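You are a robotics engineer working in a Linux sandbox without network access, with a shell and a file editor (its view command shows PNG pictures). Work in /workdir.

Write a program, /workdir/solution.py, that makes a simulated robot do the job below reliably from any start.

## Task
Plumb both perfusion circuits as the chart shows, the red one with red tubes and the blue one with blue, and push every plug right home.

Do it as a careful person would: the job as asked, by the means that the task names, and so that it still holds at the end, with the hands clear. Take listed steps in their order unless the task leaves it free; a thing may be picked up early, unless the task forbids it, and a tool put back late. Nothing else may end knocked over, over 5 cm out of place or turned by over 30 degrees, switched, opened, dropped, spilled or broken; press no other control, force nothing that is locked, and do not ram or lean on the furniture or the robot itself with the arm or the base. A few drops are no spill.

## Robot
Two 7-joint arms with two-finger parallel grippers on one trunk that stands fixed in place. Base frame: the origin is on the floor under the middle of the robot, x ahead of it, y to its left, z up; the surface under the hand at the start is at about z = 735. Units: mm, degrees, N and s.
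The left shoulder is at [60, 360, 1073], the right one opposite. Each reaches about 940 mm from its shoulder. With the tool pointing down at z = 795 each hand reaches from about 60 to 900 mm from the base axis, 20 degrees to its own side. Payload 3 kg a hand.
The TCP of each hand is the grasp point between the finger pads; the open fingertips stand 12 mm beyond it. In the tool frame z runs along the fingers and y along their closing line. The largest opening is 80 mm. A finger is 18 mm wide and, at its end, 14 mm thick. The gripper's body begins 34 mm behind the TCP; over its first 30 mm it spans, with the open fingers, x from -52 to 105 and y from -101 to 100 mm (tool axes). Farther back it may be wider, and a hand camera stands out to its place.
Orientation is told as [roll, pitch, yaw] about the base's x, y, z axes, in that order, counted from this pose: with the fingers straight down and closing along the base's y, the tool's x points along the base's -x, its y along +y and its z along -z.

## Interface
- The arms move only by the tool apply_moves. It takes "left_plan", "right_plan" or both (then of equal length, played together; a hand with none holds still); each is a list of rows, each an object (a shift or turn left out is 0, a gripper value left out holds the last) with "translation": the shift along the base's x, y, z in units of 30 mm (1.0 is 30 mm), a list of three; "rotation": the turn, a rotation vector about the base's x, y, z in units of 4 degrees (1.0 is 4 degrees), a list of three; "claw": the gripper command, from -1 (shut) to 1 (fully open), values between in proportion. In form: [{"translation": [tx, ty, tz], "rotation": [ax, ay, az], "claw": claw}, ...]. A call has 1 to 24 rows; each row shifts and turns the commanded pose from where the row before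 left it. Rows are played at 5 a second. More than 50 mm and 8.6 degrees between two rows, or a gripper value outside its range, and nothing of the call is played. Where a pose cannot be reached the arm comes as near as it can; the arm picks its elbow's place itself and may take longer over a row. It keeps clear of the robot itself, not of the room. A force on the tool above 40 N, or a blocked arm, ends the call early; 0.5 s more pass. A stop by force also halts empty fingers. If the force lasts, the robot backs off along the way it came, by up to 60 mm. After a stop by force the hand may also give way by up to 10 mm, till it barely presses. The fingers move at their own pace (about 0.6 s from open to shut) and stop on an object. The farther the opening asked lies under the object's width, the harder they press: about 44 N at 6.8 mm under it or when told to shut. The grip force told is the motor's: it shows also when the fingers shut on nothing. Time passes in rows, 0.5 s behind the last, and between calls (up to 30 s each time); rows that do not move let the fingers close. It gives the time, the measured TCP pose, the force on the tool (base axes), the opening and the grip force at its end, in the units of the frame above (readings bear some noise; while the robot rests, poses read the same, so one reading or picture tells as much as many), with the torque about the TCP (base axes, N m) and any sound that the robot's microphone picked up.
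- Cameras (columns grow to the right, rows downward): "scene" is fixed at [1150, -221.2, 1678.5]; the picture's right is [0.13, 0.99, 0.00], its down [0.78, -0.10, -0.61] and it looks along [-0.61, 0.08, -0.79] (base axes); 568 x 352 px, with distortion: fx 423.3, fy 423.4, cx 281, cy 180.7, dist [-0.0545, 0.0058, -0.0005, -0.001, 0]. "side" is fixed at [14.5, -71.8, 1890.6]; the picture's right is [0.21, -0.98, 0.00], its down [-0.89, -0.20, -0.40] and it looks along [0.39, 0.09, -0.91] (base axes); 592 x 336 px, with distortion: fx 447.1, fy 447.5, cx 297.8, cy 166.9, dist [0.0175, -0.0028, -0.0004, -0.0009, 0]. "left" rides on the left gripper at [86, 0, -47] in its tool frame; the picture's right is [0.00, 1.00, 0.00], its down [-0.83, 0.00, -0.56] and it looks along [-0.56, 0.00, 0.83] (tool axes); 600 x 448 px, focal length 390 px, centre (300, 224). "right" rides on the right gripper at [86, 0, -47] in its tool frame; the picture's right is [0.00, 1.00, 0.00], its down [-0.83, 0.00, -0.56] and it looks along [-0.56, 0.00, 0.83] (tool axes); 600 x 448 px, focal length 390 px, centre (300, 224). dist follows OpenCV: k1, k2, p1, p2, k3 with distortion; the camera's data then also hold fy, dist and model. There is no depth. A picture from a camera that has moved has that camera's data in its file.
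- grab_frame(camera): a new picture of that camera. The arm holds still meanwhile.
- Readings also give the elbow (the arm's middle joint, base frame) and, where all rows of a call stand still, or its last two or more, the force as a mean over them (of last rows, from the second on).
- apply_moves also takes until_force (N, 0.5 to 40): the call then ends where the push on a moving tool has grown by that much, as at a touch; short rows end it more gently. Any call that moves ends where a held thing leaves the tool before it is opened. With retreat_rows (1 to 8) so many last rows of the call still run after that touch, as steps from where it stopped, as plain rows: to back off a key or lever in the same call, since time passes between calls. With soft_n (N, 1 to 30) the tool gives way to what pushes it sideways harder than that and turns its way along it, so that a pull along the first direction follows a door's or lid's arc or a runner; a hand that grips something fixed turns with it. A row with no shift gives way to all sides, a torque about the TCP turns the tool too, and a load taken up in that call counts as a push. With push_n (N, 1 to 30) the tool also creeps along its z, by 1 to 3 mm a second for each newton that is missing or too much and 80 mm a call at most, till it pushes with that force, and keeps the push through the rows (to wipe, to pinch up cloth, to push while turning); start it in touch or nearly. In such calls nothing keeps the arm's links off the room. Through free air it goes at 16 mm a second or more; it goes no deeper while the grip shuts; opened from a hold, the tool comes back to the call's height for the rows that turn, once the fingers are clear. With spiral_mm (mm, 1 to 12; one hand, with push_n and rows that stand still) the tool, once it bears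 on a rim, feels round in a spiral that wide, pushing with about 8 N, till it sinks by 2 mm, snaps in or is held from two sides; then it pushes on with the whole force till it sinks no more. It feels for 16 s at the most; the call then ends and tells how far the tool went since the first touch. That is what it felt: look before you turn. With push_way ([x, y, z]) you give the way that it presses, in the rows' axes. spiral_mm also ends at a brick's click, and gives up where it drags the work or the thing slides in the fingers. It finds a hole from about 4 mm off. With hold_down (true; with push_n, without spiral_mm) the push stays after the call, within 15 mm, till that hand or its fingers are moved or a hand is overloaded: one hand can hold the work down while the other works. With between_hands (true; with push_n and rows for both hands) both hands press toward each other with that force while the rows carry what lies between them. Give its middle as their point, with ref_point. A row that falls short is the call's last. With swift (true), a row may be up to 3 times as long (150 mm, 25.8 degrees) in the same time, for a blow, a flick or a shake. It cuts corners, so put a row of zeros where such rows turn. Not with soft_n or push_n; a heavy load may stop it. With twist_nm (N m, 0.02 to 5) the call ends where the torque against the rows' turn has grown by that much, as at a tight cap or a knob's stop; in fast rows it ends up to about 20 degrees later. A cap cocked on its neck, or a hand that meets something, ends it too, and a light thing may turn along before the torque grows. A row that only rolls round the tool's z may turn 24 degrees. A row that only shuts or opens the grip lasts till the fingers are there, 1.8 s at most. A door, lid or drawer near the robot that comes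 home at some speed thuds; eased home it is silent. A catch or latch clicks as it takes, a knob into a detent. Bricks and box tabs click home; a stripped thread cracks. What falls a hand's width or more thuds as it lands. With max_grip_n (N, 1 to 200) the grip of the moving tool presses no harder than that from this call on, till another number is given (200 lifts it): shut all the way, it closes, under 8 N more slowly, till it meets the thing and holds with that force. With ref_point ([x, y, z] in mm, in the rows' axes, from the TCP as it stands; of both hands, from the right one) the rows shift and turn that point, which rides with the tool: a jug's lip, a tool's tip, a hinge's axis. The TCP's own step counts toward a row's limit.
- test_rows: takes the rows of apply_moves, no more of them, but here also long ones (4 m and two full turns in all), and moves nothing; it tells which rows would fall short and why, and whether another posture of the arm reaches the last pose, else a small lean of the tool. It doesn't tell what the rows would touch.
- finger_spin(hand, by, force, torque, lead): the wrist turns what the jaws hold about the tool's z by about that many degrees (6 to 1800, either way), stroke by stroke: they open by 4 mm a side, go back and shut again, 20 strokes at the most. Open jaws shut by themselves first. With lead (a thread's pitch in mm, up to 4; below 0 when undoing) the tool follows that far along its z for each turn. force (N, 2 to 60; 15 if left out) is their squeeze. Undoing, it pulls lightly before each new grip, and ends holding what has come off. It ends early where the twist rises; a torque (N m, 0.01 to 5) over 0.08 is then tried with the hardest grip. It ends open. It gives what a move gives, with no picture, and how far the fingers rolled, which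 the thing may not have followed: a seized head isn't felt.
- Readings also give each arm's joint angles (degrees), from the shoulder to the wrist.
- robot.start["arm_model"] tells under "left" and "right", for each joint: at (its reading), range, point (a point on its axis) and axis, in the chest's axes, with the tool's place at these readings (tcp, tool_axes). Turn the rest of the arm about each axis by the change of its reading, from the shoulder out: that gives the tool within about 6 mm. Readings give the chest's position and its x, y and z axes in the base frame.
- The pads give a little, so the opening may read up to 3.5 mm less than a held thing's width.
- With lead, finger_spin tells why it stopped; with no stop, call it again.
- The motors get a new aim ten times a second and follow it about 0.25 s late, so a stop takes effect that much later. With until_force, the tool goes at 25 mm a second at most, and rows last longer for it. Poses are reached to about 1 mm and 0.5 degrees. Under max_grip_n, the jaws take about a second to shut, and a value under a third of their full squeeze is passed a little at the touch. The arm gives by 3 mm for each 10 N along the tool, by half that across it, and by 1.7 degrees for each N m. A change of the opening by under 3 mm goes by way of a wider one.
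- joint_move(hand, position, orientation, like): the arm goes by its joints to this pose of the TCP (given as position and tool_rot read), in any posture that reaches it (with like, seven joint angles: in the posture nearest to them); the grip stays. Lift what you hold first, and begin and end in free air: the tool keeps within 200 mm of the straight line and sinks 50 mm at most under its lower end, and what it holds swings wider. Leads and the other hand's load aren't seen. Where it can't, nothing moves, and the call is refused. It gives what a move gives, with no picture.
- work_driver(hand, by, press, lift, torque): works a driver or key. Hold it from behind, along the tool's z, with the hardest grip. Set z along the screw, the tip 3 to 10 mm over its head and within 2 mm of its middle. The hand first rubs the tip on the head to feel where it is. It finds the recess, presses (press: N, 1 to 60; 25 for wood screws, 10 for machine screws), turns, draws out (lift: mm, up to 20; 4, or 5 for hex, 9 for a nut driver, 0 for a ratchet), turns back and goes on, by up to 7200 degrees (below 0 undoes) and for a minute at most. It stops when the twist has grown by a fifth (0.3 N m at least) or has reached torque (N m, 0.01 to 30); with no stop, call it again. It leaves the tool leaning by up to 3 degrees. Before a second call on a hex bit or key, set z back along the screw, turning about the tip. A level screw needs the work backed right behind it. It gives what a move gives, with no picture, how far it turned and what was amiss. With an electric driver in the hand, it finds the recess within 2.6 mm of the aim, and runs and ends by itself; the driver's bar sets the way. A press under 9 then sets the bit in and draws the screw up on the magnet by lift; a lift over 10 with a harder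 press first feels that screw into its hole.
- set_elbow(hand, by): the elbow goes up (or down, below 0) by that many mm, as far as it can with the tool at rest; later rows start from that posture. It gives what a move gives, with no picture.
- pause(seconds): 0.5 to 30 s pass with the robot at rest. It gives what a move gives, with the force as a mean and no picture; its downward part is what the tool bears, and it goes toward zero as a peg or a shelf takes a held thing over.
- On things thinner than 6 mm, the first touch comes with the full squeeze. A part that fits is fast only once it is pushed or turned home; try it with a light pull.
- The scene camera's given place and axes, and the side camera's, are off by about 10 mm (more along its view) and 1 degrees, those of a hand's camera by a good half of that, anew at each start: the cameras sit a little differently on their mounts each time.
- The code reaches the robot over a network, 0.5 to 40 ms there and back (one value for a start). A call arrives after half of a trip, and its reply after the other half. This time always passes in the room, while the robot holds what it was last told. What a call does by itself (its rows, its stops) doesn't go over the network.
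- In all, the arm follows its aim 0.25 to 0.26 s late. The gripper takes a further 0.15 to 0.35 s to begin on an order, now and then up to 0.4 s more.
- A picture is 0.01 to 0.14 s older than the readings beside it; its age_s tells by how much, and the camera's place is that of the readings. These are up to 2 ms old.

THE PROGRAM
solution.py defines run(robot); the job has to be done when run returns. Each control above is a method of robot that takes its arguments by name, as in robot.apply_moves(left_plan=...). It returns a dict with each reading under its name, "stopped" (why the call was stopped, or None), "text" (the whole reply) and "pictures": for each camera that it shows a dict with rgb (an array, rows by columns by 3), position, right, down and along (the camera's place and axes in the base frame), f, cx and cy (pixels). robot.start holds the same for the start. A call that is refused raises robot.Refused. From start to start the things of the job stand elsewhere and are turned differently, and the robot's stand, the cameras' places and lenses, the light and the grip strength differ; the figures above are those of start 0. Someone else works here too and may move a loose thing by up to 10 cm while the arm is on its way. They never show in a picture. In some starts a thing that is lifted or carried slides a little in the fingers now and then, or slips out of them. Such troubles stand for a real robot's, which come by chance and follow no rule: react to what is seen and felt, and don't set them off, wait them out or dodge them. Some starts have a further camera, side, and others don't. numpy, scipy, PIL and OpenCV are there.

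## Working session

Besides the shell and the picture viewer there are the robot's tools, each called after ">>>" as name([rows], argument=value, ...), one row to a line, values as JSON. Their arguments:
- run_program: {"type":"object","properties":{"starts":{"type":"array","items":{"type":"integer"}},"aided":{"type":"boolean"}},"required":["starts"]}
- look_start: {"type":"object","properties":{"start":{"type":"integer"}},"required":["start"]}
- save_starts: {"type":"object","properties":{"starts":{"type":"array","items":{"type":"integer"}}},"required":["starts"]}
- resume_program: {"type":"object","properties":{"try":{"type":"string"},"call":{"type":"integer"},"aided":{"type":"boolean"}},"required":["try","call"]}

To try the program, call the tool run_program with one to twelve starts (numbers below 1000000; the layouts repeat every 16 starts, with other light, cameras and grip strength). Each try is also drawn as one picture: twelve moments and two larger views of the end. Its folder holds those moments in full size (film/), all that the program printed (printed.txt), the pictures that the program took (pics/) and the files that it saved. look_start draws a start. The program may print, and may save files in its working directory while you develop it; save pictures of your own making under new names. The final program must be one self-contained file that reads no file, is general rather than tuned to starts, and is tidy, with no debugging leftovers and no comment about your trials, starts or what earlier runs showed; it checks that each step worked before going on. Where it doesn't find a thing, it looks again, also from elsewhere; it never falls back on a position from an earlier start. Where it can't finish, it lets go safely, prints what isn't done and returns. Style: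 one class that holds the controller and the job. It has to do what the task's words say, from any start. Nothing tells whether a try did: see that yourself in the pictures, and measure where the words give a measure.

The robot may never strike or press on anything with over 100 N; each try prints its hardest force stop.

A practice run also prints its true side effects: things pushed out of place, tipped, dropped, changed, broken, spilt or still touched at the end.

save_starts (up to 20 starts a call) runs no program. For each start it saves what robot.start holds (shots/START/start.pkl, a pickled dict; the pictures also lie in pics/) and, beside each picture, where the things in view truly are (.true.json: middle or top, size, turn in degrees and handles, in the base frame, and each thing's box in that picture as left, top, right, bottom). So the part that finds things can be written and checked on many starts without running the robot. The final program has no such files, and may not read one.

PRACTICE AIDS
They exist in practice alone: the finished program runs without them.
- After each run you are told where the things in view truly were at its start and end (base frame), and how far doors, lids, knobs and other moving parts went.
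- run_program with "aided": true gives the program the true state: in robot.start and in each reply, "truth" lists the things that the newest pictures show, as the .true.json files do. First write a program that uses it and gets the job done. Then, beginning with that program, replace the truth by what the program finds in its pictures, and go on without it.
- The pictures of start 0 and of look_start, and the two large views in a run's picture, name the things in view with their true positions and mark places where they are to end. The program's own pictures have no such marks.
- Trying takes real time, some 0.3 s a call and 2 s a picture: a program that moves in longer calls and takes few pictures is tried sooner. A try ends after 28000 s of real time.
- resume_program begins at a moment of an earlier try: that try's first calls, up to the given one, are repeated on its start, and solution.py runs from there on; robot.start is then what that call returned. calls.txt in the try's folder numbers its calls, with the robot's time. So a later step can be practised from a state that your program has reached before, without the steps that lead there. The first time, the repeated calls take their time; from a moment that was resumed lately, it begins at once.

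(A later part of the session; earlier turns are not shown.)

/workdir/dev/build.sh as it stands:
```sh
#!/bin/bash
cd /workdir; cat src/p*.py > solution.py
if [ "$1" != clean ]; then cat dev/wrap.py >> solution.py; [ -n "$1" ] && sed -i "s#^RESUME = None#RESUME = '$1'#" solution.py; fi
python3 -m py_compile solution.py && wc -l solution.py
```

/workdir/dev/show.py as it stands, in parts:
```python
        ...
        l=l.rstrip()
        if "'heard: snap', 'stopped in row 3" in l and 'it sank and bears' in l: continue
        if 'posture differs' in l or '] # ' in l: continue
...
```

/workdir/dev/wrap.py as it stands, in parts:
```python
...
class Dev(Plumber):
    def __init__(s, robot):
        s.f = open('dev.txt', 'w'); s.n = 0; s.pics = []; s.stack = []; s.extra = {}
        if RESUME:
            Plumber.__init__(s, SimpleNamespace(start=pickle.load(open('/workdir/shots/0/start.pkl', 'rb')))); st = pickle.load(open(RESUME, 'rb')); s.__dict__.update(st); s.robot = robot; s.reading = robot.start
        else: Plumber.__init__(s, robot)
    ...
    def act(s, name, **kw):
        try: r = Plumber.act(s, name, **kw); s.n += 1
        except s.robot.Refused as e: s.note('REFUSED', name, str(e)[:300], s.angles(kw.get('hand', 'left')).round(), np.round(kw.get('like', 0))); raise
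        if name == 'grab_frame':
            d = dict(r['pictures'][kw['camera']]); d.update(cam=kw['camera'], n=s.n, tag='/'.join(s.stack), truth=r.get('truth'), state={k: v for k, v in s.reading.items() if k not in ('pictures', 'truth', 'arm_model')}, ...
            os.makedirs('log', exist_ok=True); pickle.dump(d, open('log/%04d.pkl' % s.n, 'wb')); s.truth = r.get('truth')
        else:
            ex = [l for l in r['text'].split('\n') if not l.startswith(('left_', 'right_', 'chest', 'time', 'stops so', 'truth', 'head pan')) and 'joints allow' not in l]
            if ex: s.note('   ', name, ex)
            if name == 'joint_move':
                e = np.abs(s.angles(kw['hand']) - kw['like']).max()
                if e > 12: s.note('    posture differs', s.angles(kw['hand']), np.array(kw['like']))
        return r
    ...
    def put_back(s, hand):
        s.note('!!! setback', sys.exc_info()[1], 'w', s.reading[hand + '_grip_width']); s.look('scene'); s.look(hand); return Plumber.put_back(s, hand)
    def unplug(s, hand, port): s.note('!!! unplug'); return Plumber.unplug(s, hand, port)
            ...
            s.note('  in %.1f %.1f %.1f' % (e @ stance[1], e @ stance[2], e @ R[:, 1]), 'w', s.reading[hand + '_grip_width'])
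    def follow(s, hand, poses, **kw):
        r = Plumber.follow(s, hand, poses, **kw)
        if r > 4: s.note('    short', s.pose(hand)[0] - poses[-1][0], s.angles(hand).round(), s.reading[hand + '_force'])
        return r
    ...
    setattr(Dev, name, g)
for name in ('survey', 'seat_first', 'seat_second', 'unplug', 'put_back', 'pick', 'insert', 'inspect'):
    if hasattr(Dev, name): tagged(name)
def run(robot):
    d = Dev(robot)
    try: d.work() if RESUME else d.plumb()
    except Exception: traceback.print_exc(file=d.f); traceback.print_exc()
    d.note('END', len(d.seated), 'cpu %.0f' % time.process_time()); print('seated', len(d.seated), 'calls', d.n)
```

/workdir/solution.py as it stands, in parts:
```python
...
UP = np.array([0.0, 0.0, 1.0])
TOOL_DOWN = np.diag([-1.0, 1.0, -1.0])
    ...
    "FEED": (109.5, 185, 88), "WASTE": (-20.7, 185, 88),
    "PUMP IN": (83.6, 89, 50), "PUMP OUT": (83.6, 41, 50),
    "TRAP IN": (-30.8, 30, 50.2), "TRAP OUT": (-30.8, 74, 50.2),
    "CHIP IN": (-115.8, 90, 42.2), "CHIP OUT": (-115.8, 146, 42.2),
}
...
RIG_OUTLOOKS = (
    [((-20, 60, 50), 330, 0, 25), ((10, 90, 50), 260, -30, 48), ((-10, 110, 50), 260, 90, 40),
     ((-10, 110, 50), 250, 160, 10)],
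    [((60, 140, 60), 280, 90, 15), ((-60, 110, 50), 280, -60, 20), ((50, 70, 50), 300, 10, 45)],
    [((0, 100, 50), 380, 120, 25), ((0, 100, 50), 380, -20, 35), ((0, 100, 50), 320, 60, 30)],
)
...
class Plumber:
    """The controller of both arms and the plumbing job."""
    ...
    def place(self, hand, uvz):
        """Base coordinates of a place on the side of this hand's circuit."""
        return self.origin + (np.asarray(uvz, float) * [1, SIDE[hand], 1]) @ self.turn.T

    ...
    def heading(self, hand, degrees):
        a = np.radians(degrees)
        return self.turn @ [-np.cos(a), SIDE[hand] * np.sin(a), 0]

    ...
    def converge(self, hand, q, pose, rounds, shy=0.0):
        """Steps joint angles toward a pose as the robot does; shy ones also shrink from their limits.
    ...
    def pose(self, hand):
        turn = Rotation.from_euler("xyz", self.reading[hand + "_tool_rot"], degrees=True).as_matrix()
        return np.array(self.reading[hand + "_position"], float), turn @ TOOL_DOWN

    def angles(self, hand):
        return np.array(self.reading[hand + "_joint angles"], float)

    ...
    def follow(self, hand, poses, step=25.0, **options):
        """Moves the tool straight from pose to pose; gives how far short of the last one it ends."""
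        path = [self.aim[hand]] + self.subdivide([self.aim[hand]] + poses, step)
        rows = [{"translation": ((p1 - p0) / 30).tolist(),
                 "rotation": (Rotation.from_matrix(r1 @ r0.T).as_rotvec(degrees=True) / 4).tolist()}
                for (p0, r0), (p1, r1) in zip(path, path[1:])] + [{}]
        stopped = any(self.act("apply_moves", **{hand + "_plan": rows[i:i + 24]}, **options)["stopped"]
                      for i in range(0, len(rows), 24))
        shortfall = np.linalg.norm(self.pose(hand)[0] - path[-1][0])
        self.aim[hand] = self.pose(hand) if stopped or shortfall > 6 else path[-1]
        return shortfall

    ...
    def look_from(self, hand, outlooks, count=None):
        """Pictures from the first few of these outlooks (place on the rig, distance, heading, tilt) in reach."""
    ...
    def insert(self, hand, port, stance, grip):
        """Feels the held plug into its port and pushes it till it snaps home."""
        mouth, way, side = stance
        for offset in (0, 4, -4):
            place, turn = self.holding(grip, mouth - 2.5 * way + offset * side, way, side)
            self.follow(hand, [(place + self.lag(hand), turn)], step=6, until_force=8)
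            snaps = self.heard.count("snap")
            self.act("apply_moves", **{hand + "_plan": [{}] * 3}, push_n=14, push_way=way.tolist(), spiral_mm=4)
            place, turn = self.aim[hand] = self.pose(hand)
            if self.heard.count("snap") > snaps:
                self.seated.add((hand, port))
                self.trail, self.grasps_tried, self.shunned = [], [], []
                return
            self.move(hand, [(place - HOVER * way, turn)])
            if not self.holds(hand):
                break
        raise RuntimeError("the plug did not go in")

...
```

>>> run_program(starts=[44,54,59,55], aided=true)

```text
start 44: the program ran to its end; ended at 75 s after 36 calls; force stops 0; side effects: none; picture: runs/018_start44/film.png
truly, at the start (base frame, mm): red tube middle [684.0, 190.0, 739.0]; red plug middle [554.0, 198.0, 741.0], turned -94.0 degrees; red plug middle [815.0, 182.0, 741.0], turned -94.0 degrees; red tube middle [665.0, 254.0, 739.0]; red plug middle [536.0, 278.0, 741.0], turned -100.0 degrees; red plug middle [793.0, 230.0, 741.0], turned -100.0 degrees; red tube middle [618.0, 320.0, 739.0]; red plug middle [487.0, 328.0, 741.0], turned -93.0 degrees; red plug middle [748.0, 313.0, 741.0], turned -93.0 degrees; red tube middle [586.0, 358.0, 739.0]; red plug middle [455.0, 361.0, 741.0], turned -92.0 degrees; red plug middle [717.0, 354.0, 741.0], turned -92.0 degrees; blue tube middle [653.0, -333.0, 739.0]; blue plug middle [526.0, -301.0, 741.0], turned -100.0 degrees; blue plug middle [775.0, -380.0, 741.0], turned -114.0 degrees; blue tube middle [679.0, -335.0, 740.0]
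truly, at the end (base frame, mm): red tube middle [684.0, 190.0, 739.0]; red plug middle [554.0, 198.0, 741.0], turned -94.0 degrees; red plug middle [815.0, 182.0, 741.0], turned -94.0 degrees; red tube middle [665.0, 254.0, 739.0]; red plug middle [536.0, 278.0, 741.0], turned -100.0 degrees; red plug middle [793.0, 230.0, 741.0], turned -100.0 degrees; red tube middle [618.0, 320.0, 739.0]; red plug middle [487.0, 328.0, 741.0], turned -93.0 degrees; red plug middle [748.0, 313.0, 741.0], turned -93.0 degrees; red tube middle [586.0, 358.0, 739.0]; red plug middle [455.0, 361.0, 741.0], turned -92.0 degrees; red plug middle [717.0, 354.0, 741.0], turned -92.0 degrees; blue tube middle [653.0, -333.0, 739.0]; blue plug middle [526.0, -301.0, 741.0], turned -100.0 degrees; blue plug middle [775.0, -380.0, 741.0], turned -114.0 degrees; blue tube middle [679.0, -335.0, 740.0]
Traceback (most recent call last):
  File "solution.py", line 1236, in run
    try: d.work() if RESUME else d.plumb()
                                 ~~~~~~~^^
  File "solution.py", line 1142, in plumb
    self.work()
    ~~~~~~~~~^^
  File "solution.py", line 1131, in work
    if not self.attempt(*steps[0], attempts[steps[0]]):
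           ~~~~~~~~~~~~^^^^^^^^^^^^^^^^^^^^^^^^^^^^^^^
  File "solution.py", line 1183, in attempt
    return Plumber.attempt(s, hand, port, other, number)
           ~~~~~~~~~~~~~~~^^^^^^^^^^^^^^^^^^^^^^^^^^^^^^
  File "solution.py", line 1104, in attempt
    return port in LAYS and (self.seat_first(hand, port) or number == 1)
                             ~~~~~~~~~~~~~~~^^^^^^^^^^^^
  File "solution.py", line 1229, in g
    try: return f(s, *a, **k)
                ~^^^^^^^^^^^^
  File "solution.py", line 1055, in seat_first
    grip = self.fetch(hand, plan, views)
  File "solution.py", line 1003, in fetch
    grasp, grip = self.pick(hand, plan, views)
                  ~~~~~~~~~^^^^^^^^^^^^^^^^^^^
  File "solution.py", line 1229, in g
    try: return f(s, *a, **k)
                ~^^^^^^^^^^^^
  File "solution.py", line 1206, in pick
    g, grip = Plumber.pick(s, hand, plan, views); s.extra['grip'] = grip
              ~~~~~~~~~~~~^^^^^^^^^^^^^^^^^^^^^^
  File "solution.py", line 985, in pick
    self.move(hand, plan.approach[1:-1])
    ~~~~~~~~~^^^^^^^^^^^^^^^^^^^^^^^^^^^
  File "solution.py", line 292, in move
    if self.follow(hand, poses, 18) > slack:
       ~~~~~~~~~~~^^^^^^^^^^^^^^^^^
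TypeError: Dev.follow() takes 3 positional arguments but 4 were given
seated 0 calls 36

start 54: the program ran to its end; ended at 74 s after 39 calls; force stops 0; side effects: none; picture: runs/018_start54/film.png
truly, at the start (base frame, mm): red tube middle [429.0, 121.0, 739.0]; red plug middle [298.0, 124.0, 741.0], turned -92.0 degrees; red plug middle [560.0, 117.0, 741.0], turned -92.0 degrees; red tube middle [452.0, 170.0, 739.0]; red plug middle [321.0, 165.0, 741.0], turned -88.0 degrees; red plug middle [583.0, 176.0, 741.0], turned -88.0 degrees; red tube middle [552.0, 227.0, 739.0]; red plug middle [422.0, 244.0, 741.0], turned -98.0 degrees; red plug middle [682.0, 209.0, 741.0], turned -98.0 degrees; red tube middle [508.0, 300.0, 739.0]; red plug middle [391.0, 359.0, 741.0], turned -117.0 degrees; red plug middle [625.0, 241.0, 741.0], turned -117.0 degrees; blue tube middle [461.0, -402.0, 739.0]; blue plug middle [330.0, -407.0, 741.0], turned -88.0 degrees; blue plug middle [592.0, -397.0, 741.0], turned -88.0 degrees; blue tube middle [521.0, -475.0, 739.0]
truly, at the end (base frame, mm): red tube middle [429.0, 121.0, 739.0]; red plug middle [298.0, 124.0, 741.0], turned -92.0 degrees; red plug middle [560.0, 117.0, 741.0], turned -92.0 degrees; red tube middle [452.0, 170.0, 739.0]; red plug middle [321.0, 165.0, 741.0], turned -88.0 degrees; red plug middle [583.0, 176.0, 741.0], turned -88.0 degrees; red tube middle [552.0, 227.0, 739.0]; red plug middle [422.0, 244.0, 741.0], turned -98.0 degrees; red plug middle [682.0, 209.0, 741.0], turned -98.0 degrees; red tube middle [508.0, 300.0, 739.0]; red plug middle [391.0, 359.0, 741.0], turned -117.0 degrees; red plug middle [625.0, 241.0, 741.0], turned -117.0 degrees; blue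 tube middle [461.0, -402.0, 739.0]; blue plug middle [330.0, -407.0, 741.0], turned -88.0 degrees; blue plug middle [592.0, -397.0, 741.0], turned -88.0 degrees; blue tube middle [521.0, -475.0, 739.0]
Traceback (most recent call last):
  File "solution.py", line 1236, in run
    try: d.work() if RESUME else d.plumb()
                                 ~~~~~~~^^
  File "solution.py", line 1142, in plumb
    self.work()
    ~~~~~~~~~^^
  File "solution.py", line 1131, in work
    if not self.attempt(*steps[0], attempts[steps[0]]):
           ~~~~~~~~~~~~^^^^^^^^^^^^^^^^^^^^^^^^^^^^^^^
  File "solution.py", line 1183, in attempt
    return Plumber.attempt(s, hand, port, other, number)
           ~~~~~~~~~~~~~~~^^^^^^^^^^^^^^^^^^^^^^^^^^^^^^
  File "solution.py", line 1104, in attempt
    return port in LAYS and (self.seat_first(hand, port) or number == 1)
                             ~~~~~~~~~~~~~~~^^^^^^^^^^^^
  File "solution.py", line 1229, in g
    try: return f(s, *a, **k)
                ~^^^^^^^^^^^^
  File "solution.py", line 1055, in seat_first
    grip = self.fetch(hand, plan, views)
  File "solution.py", line 1003, in fetch
    grasp, grip = self.pick(hand, plan, views)
                  ~~~~~~~~~^^^^^^^^^^^^^^^^^^^
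  File "solution.py", line 1229, in g
    try: return f(s, *a, **k)
                ~^^^^^^^^^^^^
  File "solution.py", line 1206, in pick
    g, grip = Plumber.pick(s, hand, plan, views); s.extra['grip'] = grip
              ~~~~~~~~~~~~^^^^^^^^^^^^^^^^^^^^^^
  File "solution.py", line 985, in pick
    self.move(hand, plan.approach[1:-1])
    ~~~~~~~~~^^^^^^^^^^^^^^^^^^^^^^^^^^^
  File "solution.py", line 292, in move
    if self.follow(hand, poses, 18) > slack:
       ~~~~~~~~~~~^^^^^^^^^^^^^^^^^
TypeError: Dev.follow() takes 3 positional arguments but 4 were given
seated 0 calls 39

start 59: the program ran to its end; ended at 74 s after 39 calls; force stops 0; side effects: none; picture: runs/018_start59/film.png
truly, at the start (base frame, mm): red tube middle [427.0, 130.0, 739.0]; red plug middle [296.0, 131.0, 741.0], turned -90.0 degrees; red plug middle [558.0, 132.0, 742.0], turned -88.0 degrees; red tube middle [508.0, 131.0, 739.0]; red plug middle [380.0, 162.0, 741.0], turned -104.0 degrees; red plug middle [635.0, 101.0, 741.0], turned -103.0 degrees; red tube middle [505.0, 203.0, 739.0]; red plug middle [374.0, 201.0, 741.0], turned -89.0 degrees; red plug middle [636.0, 205.0, 741.0], turned -89.0 degrees; red tube middle [463.0, 311.0, 739.0]; red plug middle [340.0, 356.0, 741.0], turned -110.0 degrees; red plug middle [586.0, 266.0, 741.0], turned -110.0 degrees; blue tube middle [495.0, -418.0, 739.0]; blue plug middle [364.0, -418.0, 741.0], turned -90.0 degrees; blue plug middle [626.0, -418.0, 741.0], turned -90.0 degrees; blue tube middle [516.0, -468.0, 739.0]
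truly, at the end (base frame, mm): red tube middle [427.0, 130.0, 739.0]; red plug middle [296.0, 131.0, 741.0], turned -90.0 degrees; red plug middle [558.0, 132.0, 742.0], turned -88.0 degrees; red tube middle [508.0, 131.0, 739.0]; red plug middle [380.0, 162.0, 741.0], turned -104.0 degrees; red plug middle [635.0, 101.0, 741.0], turned -103.0 degrees; red tube middle [505.0, 203.0, 739.0]; red plug middle [374.0, 201.0, 741.0], turned -89.0 degrees; red plug middle [636.0, 205.0, 741.0], turned -89.0 degrees; red tube middle [463.0, 311.0, 739.0]; red plug middle [340.0, 356.0, 741.0], turned -110.0 degrees; red plug middle [586.0, 266.0, 741.0], turned -110.0 degrees; blue tube middle [495.0, -418.0, 739.0]; blue plug middle [364.0, -418.0, 741.0], turned -90.0 degrees; blue plug middle [626.0, -418.0, 741.0], turned -90.0 degrees; blue tube middle [516.0, -468.0, 739.0]
Traceback (most recent call last):
  File "solution.py", line 1236, in run
    try: d.work() if RESUME else d.plumb()
                                 ~~~~~~~^^
  File "solution.py", line 1142, in plumb
    self.work()
    ~~~~~~~~~^^
  File "solution.py", line 1131, in work
    if not self.attempt(*steps[0], attempts[steps[0]]):
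           ~~~~~~~~~~~~^^^^^^^^^^^^^^^^^^^^^^^^^^^^^^^
  File "solution.py", line 1183, in attempt
    return Plumber.attempt(s, hand, port, other, number)
           ~~~~~~~~~~~~~~~^^^^^^^^^^^^^^^^^^^^^^^^^^^^^^
  File "solution.py", line 1104, in attempt
    return port in LAYS and (self.seat_first(hand, port) or number == 1)
                             ~~~~~~~~~~~~~~~^^^^^^^^^^^^
  File "solution.py", line 1229, in g
    try: return f(s, *a, **k)
                ~^^^^^^^^^^^^
  File "solution.py", line 1055, in seat_first
    grip = self.fetch(hand, plan, views)
  File "solution.py", line 1003, in fetch
    grasp, grip = self.pick(hand, plan, views)
                  ~~~~~~~~~^^^^^^^^^^^^^^^^^^^
  File "solution.py", line 1229, in g
    try: return f(s, *a, **k)
                ~^^^^^^^^^^^^
  File "solution.py", line 1206, in pick
    g, grip = Plumber.pick(s, hand, plan, views); s.extra['grip'] = grip
              ~~~~~~~~~~~~^^^^^^^^^^^^^^^^^^^^^^
  File "solution.py", line 985, in pick
    self.move(hand, plan.approach[1:-1])
    ~~~~~~~~~^^^^^^^^^^^^^^^^^^^^^^^^^^^
  File "solution.py", line 292, in move
    if self.follow(hand, poses, 18) > slack:
       ~~~~~~~~~~~^^^^^^^^^^^^^^^^^
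TypeError: Dev.follow() takes 3 positional arguments but 4 were given
seated 0 calls 39

start 55: the program ran to its end; ended at 69 s after 36 calls; force stops 0; side effects: none; picture: runs/018_start55/film.png
truly, at the start (base frame, mm): red tube middle [625.0, 202.0, 739.0]; red plug middle [494.0, 194.0, 741.0], turned -87.0 degrees; red plug middle [755.0, 209.0, 741.0], turned -87.0 degrees; red tube middle [580.0, 258.0, 739.0]; red plug middle [449.0, 251.0, 741.0], turned -88.0 degrees; red plug middle [711.0, 265.0, 741.0], turned -88.0 degrees; red tube middle [502.0, 255.0, 741.0]; red plug middle [374.0, 275.0, 741.0], turned -92.0 degrees; red plug middle [617.0, 198.0, 745.0], turned -127.0 degrees; red tube middle [500.0, 355.0, 739.0]; red plug middle [377.0, 401.0, 741.0], turned -111.0 degrees; red plug middle [623.0, 309.0, 741.0], turned -111.0 degrees; blue tube middle [627.0, -366.0, 739.0]; blue plug middle [497.0, -383.0, 741.0], turned -83.0 degrees; blue plug middle [757.0, -349.0, 741.0], turned -83.0 degrees; blue tube middle [596.0, -447.0, 739.0]
truly, at the end (base frame, mm): red tube middle [625.0, 202.0, 739.0]; red plug middle [494.0, 194.0, 741.0], turned -87.0 degrees; red plug middle [755.0, 209.0, 741.0], turned -87.0 degrees; red tube middle [580.0, 258.0, 739.0]; red plug middle [449.0, 251.0, 741.0], turned -88.0 degrees; red plug middle [711.0, 265.0, 741.0], turned -88.0 degrees; red tube middle [502.0, 255.0, 741.0]; red plug middle [374.0, 275.0, 741.0], turned -92.0 degrees; red plug middle [617.0, 198.0, 745.0], turned -127.0 degrees; red tube middle [500.0, 355.0, 739.0]; red plug middle [377.0, 401.0, 741.0], turned -111.0 degrees; red plug middle [623.0, 309.0, 741.0], turned -111.0 degrees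; blue tube middle [627.0, -366.0, 739.0]; blue plug middle [497.0, -383.0, 741.0], turned -83.0 degrees; blue plug middle [757.0, -349.0, 741.0], turned -83.0 degrees; blue tube middle [596.0, -447.0, 739.0]
Traceback (most recent call last):
  File "solution.py", line 1236, in run
    try: d.work() if RESUME else d.plumb()
                                 ~~~~~~~^^
  File "solution.py", line 1142, in plumb
    self.work()
    ~~~~~~~~~^^
  File "solution.py", line 1131, in work
    if not self.attempt(*steps[0], attempts[steps[0]]):
           ~~~~~~~~~~~~^^^^^^^^^^^^^^^^^^^^^^^^^^^^^^^
  File "solution.py", line 1183, in attempt
    return Plumber.attempt(s, hand, port, other, number)
           ~~~~~~~~~~~~~~~^^^^^^^^^^^^^^^^^^^^^^^^^^^^^^
  File "solution.py", line 1104, in attempt
    return port in LAYS and (self.seat_first(hand, port) or number == 1)
                             ~~~~~~~~~~~~~~~^^^^^^^^^^^^
  File "solution.py", line 1229, in g
    try: return f(s, *a, **k)
                ~^^^^^^^^^^^^
  File "solution.py", line 1055, in seat_first
    grip = self.fetch(hand, plan, views)
  File "solution.py", line 1003, in fetch
    grasp, grip = self.pick(hand, plan, views)
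                  ~~~~~~~~~^^^^^^^^^^^^^^^^^^^
  File "solution.py", line 1229, in g
    try: return f(s, *a, **k)
                ~^^^^^^^^^^^^
  File "solution.py", line 1206, in pick
    g, grip = Plumber.pick(s, hand, plan, views); s.extra['grip'] = grip
              ~~~~~~~~~~~~^^^^^^^^^^^^^^^^^^^^^^
  File "solution.py", line 985, in pick
    self.move(hand, plan.approach[1:-1])
    ~~~~~~~~~^^^^^^^^^^^^^^^^^^^^^^^^^^^
  File "solution.py", line 292, in move
    if self.follow(hand, poses, 18) > slack:
       ~~~~~~~~~~~^^^^^^^^^^^^^^^^^
TypeError: Dev.follow() takes 3 positional arguments but 4 were given
seated 0 calls 36
```

```bash
cd /workdir; sed -i 's/def follow(s, hand, poses, \*\*kw):/def follow(s, hand, poses, *a, **kw):/; s/r = Plumber.follow(s, hand, poses, \*\*kw)/r = Plumber.follow(s, hand, poses, *a, **kw)/; s/except Exception: traceback.print_exc(file=d.f); traceback.print_exc()/except Exception as e: traceback.print_exc(file=d.f); print("CRASH", repr(e))/' dev/wrap.py
cat > dev/mock.py <<'E'
# dry run of solution.py (dev build) on a kinematic fake with injected mishaps: mock.py rigx rigy seed p
import sys,os,pickle,copy,time
os.makedirs('/tmp/mock',exist_ok=True); os.chdir('/tmp/mock'); time.sleep=lambda t:None
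exec(open('/workdir/solution.py').read())
ST0=pickle.load(open('/workdir/shots/0/start.pkl','rb')); rig=[float(sys.argv[1]),float(sys.argv[2]),735.]; R=np.random.default_rng(int(sys.argv[3])); PF=float(sys.argv[4])
class Fake:
    class Refused(Exception): pass
    def __init__(s): s.start=ST0; s.r={k:v for k,v in ST0.items() if k not in('pictures','arm_model')}; s.K=Plumber(s)
    def out(s,text='',stopped=None): return dict(copy.deepcopy(s.r),text=text,stopped=stopped)
    def put(s,h,pose,q): s.r[h+'_position']=list(pose[0]); s.r[h+'_tool_rot']=list(Rotation.from_matrix(pose[1]@TOOL_DOWN).as_euler('xyz',degrees=True)); s.r[h+'_joint angles']=list(q); s.K.reading=s.r
    def grab_frame(s,camera): return dict(s.out(),pictures={camera:ST0['pictures'][camera]})
    def joint_move(s,hand,position,orientation,like):
        if R.random()<PF/10: raise s.Refused('no')
        s.put(hand,(position,Rotation.from_euler('xyz',orientation,degrees=True).as_matrix()@TOOL_DOWN),like)
        if 2<s.r[hand+'_grip_width']<17 and R.random()<PF/20: s.r[hand+'_grip_width']=0; return s.out('','lost')
        return s.out()
    def apply_moves(s,left_plan=None,right_plan=None,**kw):
        h='left' if left_plan else 'right'; s.K.reading=s.r; p,T=s.K.pose(h); q=s.K.angles(h)[None]
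        for row in left_plan or right_plan:
            t,w=np.array(row.get('translation',[0,0,0])),np.array(row.get('rotation',[0,0,0])); assert np.linalg.norm(t)*30<=50 and np.linalg.norm(w)*4<=8.6
            p=p+30*t; T=Rotation.from_rotvec(4*w,degrees=True).as_matrix()@T; q,_=s.K.converge(h,q,(p,T),3)
            if 'claw' in row: s.r[h+'_grip_width']=(row['claw']+1)*40 or (12 if R.random()>PF/2 else 0)
        s.put(h,(p,T),q[0])
        return s.out('heard: snap' if 'spiral_mm' in kw and R.random()>PF*2 else 'heard: pop' if R.random()<PF/50 else '')
def mk(P,h,u,v,head,tilt):
    a=P.heading(h,head)*np.cos(np.radians(tilt))-UP*np.sin(np.radians(tilt)); tip=P.place(h,(u,v,1.3 if tilt else 6.7)); return SimpleNamespace(tip=tip,axis=a,centre=tip-19*a,fit=.8,last_fit=.9)
def survey(s): s.origin=np.array(rig)
def find_plugs(s,views,colour):
    h,port,other=s.extra['step']; n=R.normal(size=3)
    if R.random()<PF: return []
    if 'seat_second' in s.stack or (h,other) in s.seated:
        u,v,hd,t={'PUMP IN':(-188,92,0,30),'PUMP OUT':(-190,45,0,30),'CHIP IN':(-80,277,102,48),'CHIP OUT':(-30,325,115,40)}.get(other,(-100,250,90,30))
        return [mk(s,h,u+4*n[0],v+4*n[1],hd+8*n[2],t)]
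    u,v,a=R.uniform(-30,70),R.uniform(250,420),R.normal()*12; c,d=148*np.cos(np.radians(a)),148*np.sin(np.radians(a))
    return [mk(s,h,u-c,max(v+d,245),a,0),mk(s,h,u+c,max(v-d,245),a+180,0)]
Plumber.survey=survey; Plumber.find_plugs=find_plugs; Plumber.tube_fit=lambda s,h,v,a,p:1.0*('seat_second' in s.stack)
def fit_plug(s,views,colour,centre,axis): return SimpleNamespace(centre=centre,axis=axis,tip=centre+19*axis,fit=.8,last_fit=.9 if R.random()>PF/2 else 0)
Plumber.fit_plug=fit_plug
def inspect(s,h):
    s.look_from(h,RIG_OUTLOOKS[0][:1])
    if R.random()<PF and (k:=[k for k in s.seated if k[0]==h]): s.proud[k[R.integers(len(k))]]=4
Plumber.inspect=inspect
run(Fake())
E
dev/build.sh; (time python3 dev/mock.py 477 -164 1 0.15) 2>&1 | tail -32 | cut -c1-150; grep -A30 Traceback /tmp/mock/dev.txt | tail -12
```

```text
1238 solution.py
Stopped: the rig's ports were not found
Not done: red PUMP IN, red FEED, blue PUMP IN, blue FEED, red PUMP OUT, blue PUMP OUT, red TRAP IN, blue TRAP IN, red CHIP IN, red TRAP OUT, blue CHIP
seated 0 calls 54

real	0m33.898s
user	0m34.036s
sys	0m1.568s
```

```bash
cd /workdir; sed -i 's/^Plumber.survey=survey/Dev.survey=survey/' dev/mock.py; (time python3 dev/mock.py 477 -164 1 0.15) 2>&1 | tail -40 | cut -c1-150; grep -A30 Traceback /tmp/mock/dev.txt | tail -12
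```

```text
blue TRAP IN: the fingers did not close on one plug
blue CHIP IN: the plug is not where it was seen
red CHIP OUT: the plug did not go in
blue WASTE: the arm was stopped on its way
Both circuits are plumbed and every plug is home.
seated 16 calls 677

real	1m29.877s
user	1m24.714s
sys	0m4.561s
```

```bash
cd /workdir; ls; ls dev runs src 2>/dev/null; wc -l src/*.py; cat dev/build.sh
```

```text
__pycache__
dev
pics
runs
shots
solution.py
src
start0
v
dev:
ba0.py
base.py
build.sh
cal.pkl
data.py
exp1.py
exp2.py
exp3.py
exp4.py
exp_lib.py
g.py
he0.npy
ikfit.py
kin.py
load.py
mk_plugs.py
mock.py
mont.py
ortho0.py
plugs.pkl
proto.py
rig0.py
rigs.json
show.py
survey.py
t_cal.py
t_cal2.py
t_cal3.py
t_chart.py
t_exit.py
t_grasp.py
t_grasp2.py
t_ik.py
t_insp.py
t_lays.py
t_near.py
t_near2.py
t_near3.py
t_near4.py
t_near5.py
t_order.py
t_plan.py
t_plug.py
t_port.py
t_port2.py
t_port3.py
t_port4.py
t_port5.py
t_port6.py
t_ref.py
t_self.py
t_touch.py
t_x.py
t_zoom.py
wrap.py

runs:
002_start0
003_start0
004_start0
005_start0
006_start0
007_start0
008_start0
009_start0
010_start16
010_start17
010_start18
010_start19
010_start20
010_start21
010_start22
010_start23
011_start24
011_start25
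011_start26
011_start27
011_start28
011_start29
011_start30
011_start31
012_start32
012_start33
012_start35
013_start34
013_start36
013_start42
014_start34
015_start37
015_start38
015_start39
015_start40
015_start41
015_start43
016_start39
017_start39
018_start44
018_start54
018_start55
018_start59

src:
p0_head.py
p1_move.py
p2_see.py
p3_plug.py
p4_plan.py
p5_job.py
  122 src/p0_head.py
  244 src/p1_move.py
  139 src/p2_see.py
  125 src/p3_plug.py
  220 src/p4_plan.py
  303 src/p5_job.py
 1153 total
#!/bin/bash
cd /workdir; cat src/p*.py > solution.py
if [ "$1" != clean ]; then cat dev/wrap.py >> solution.py; [ -n "$1" ] && sed -i "s#^RESUME = None#RESUME = '$1'#" solution.py; fi
python3 -m py_compile solution.py && wc -l solution.py
```

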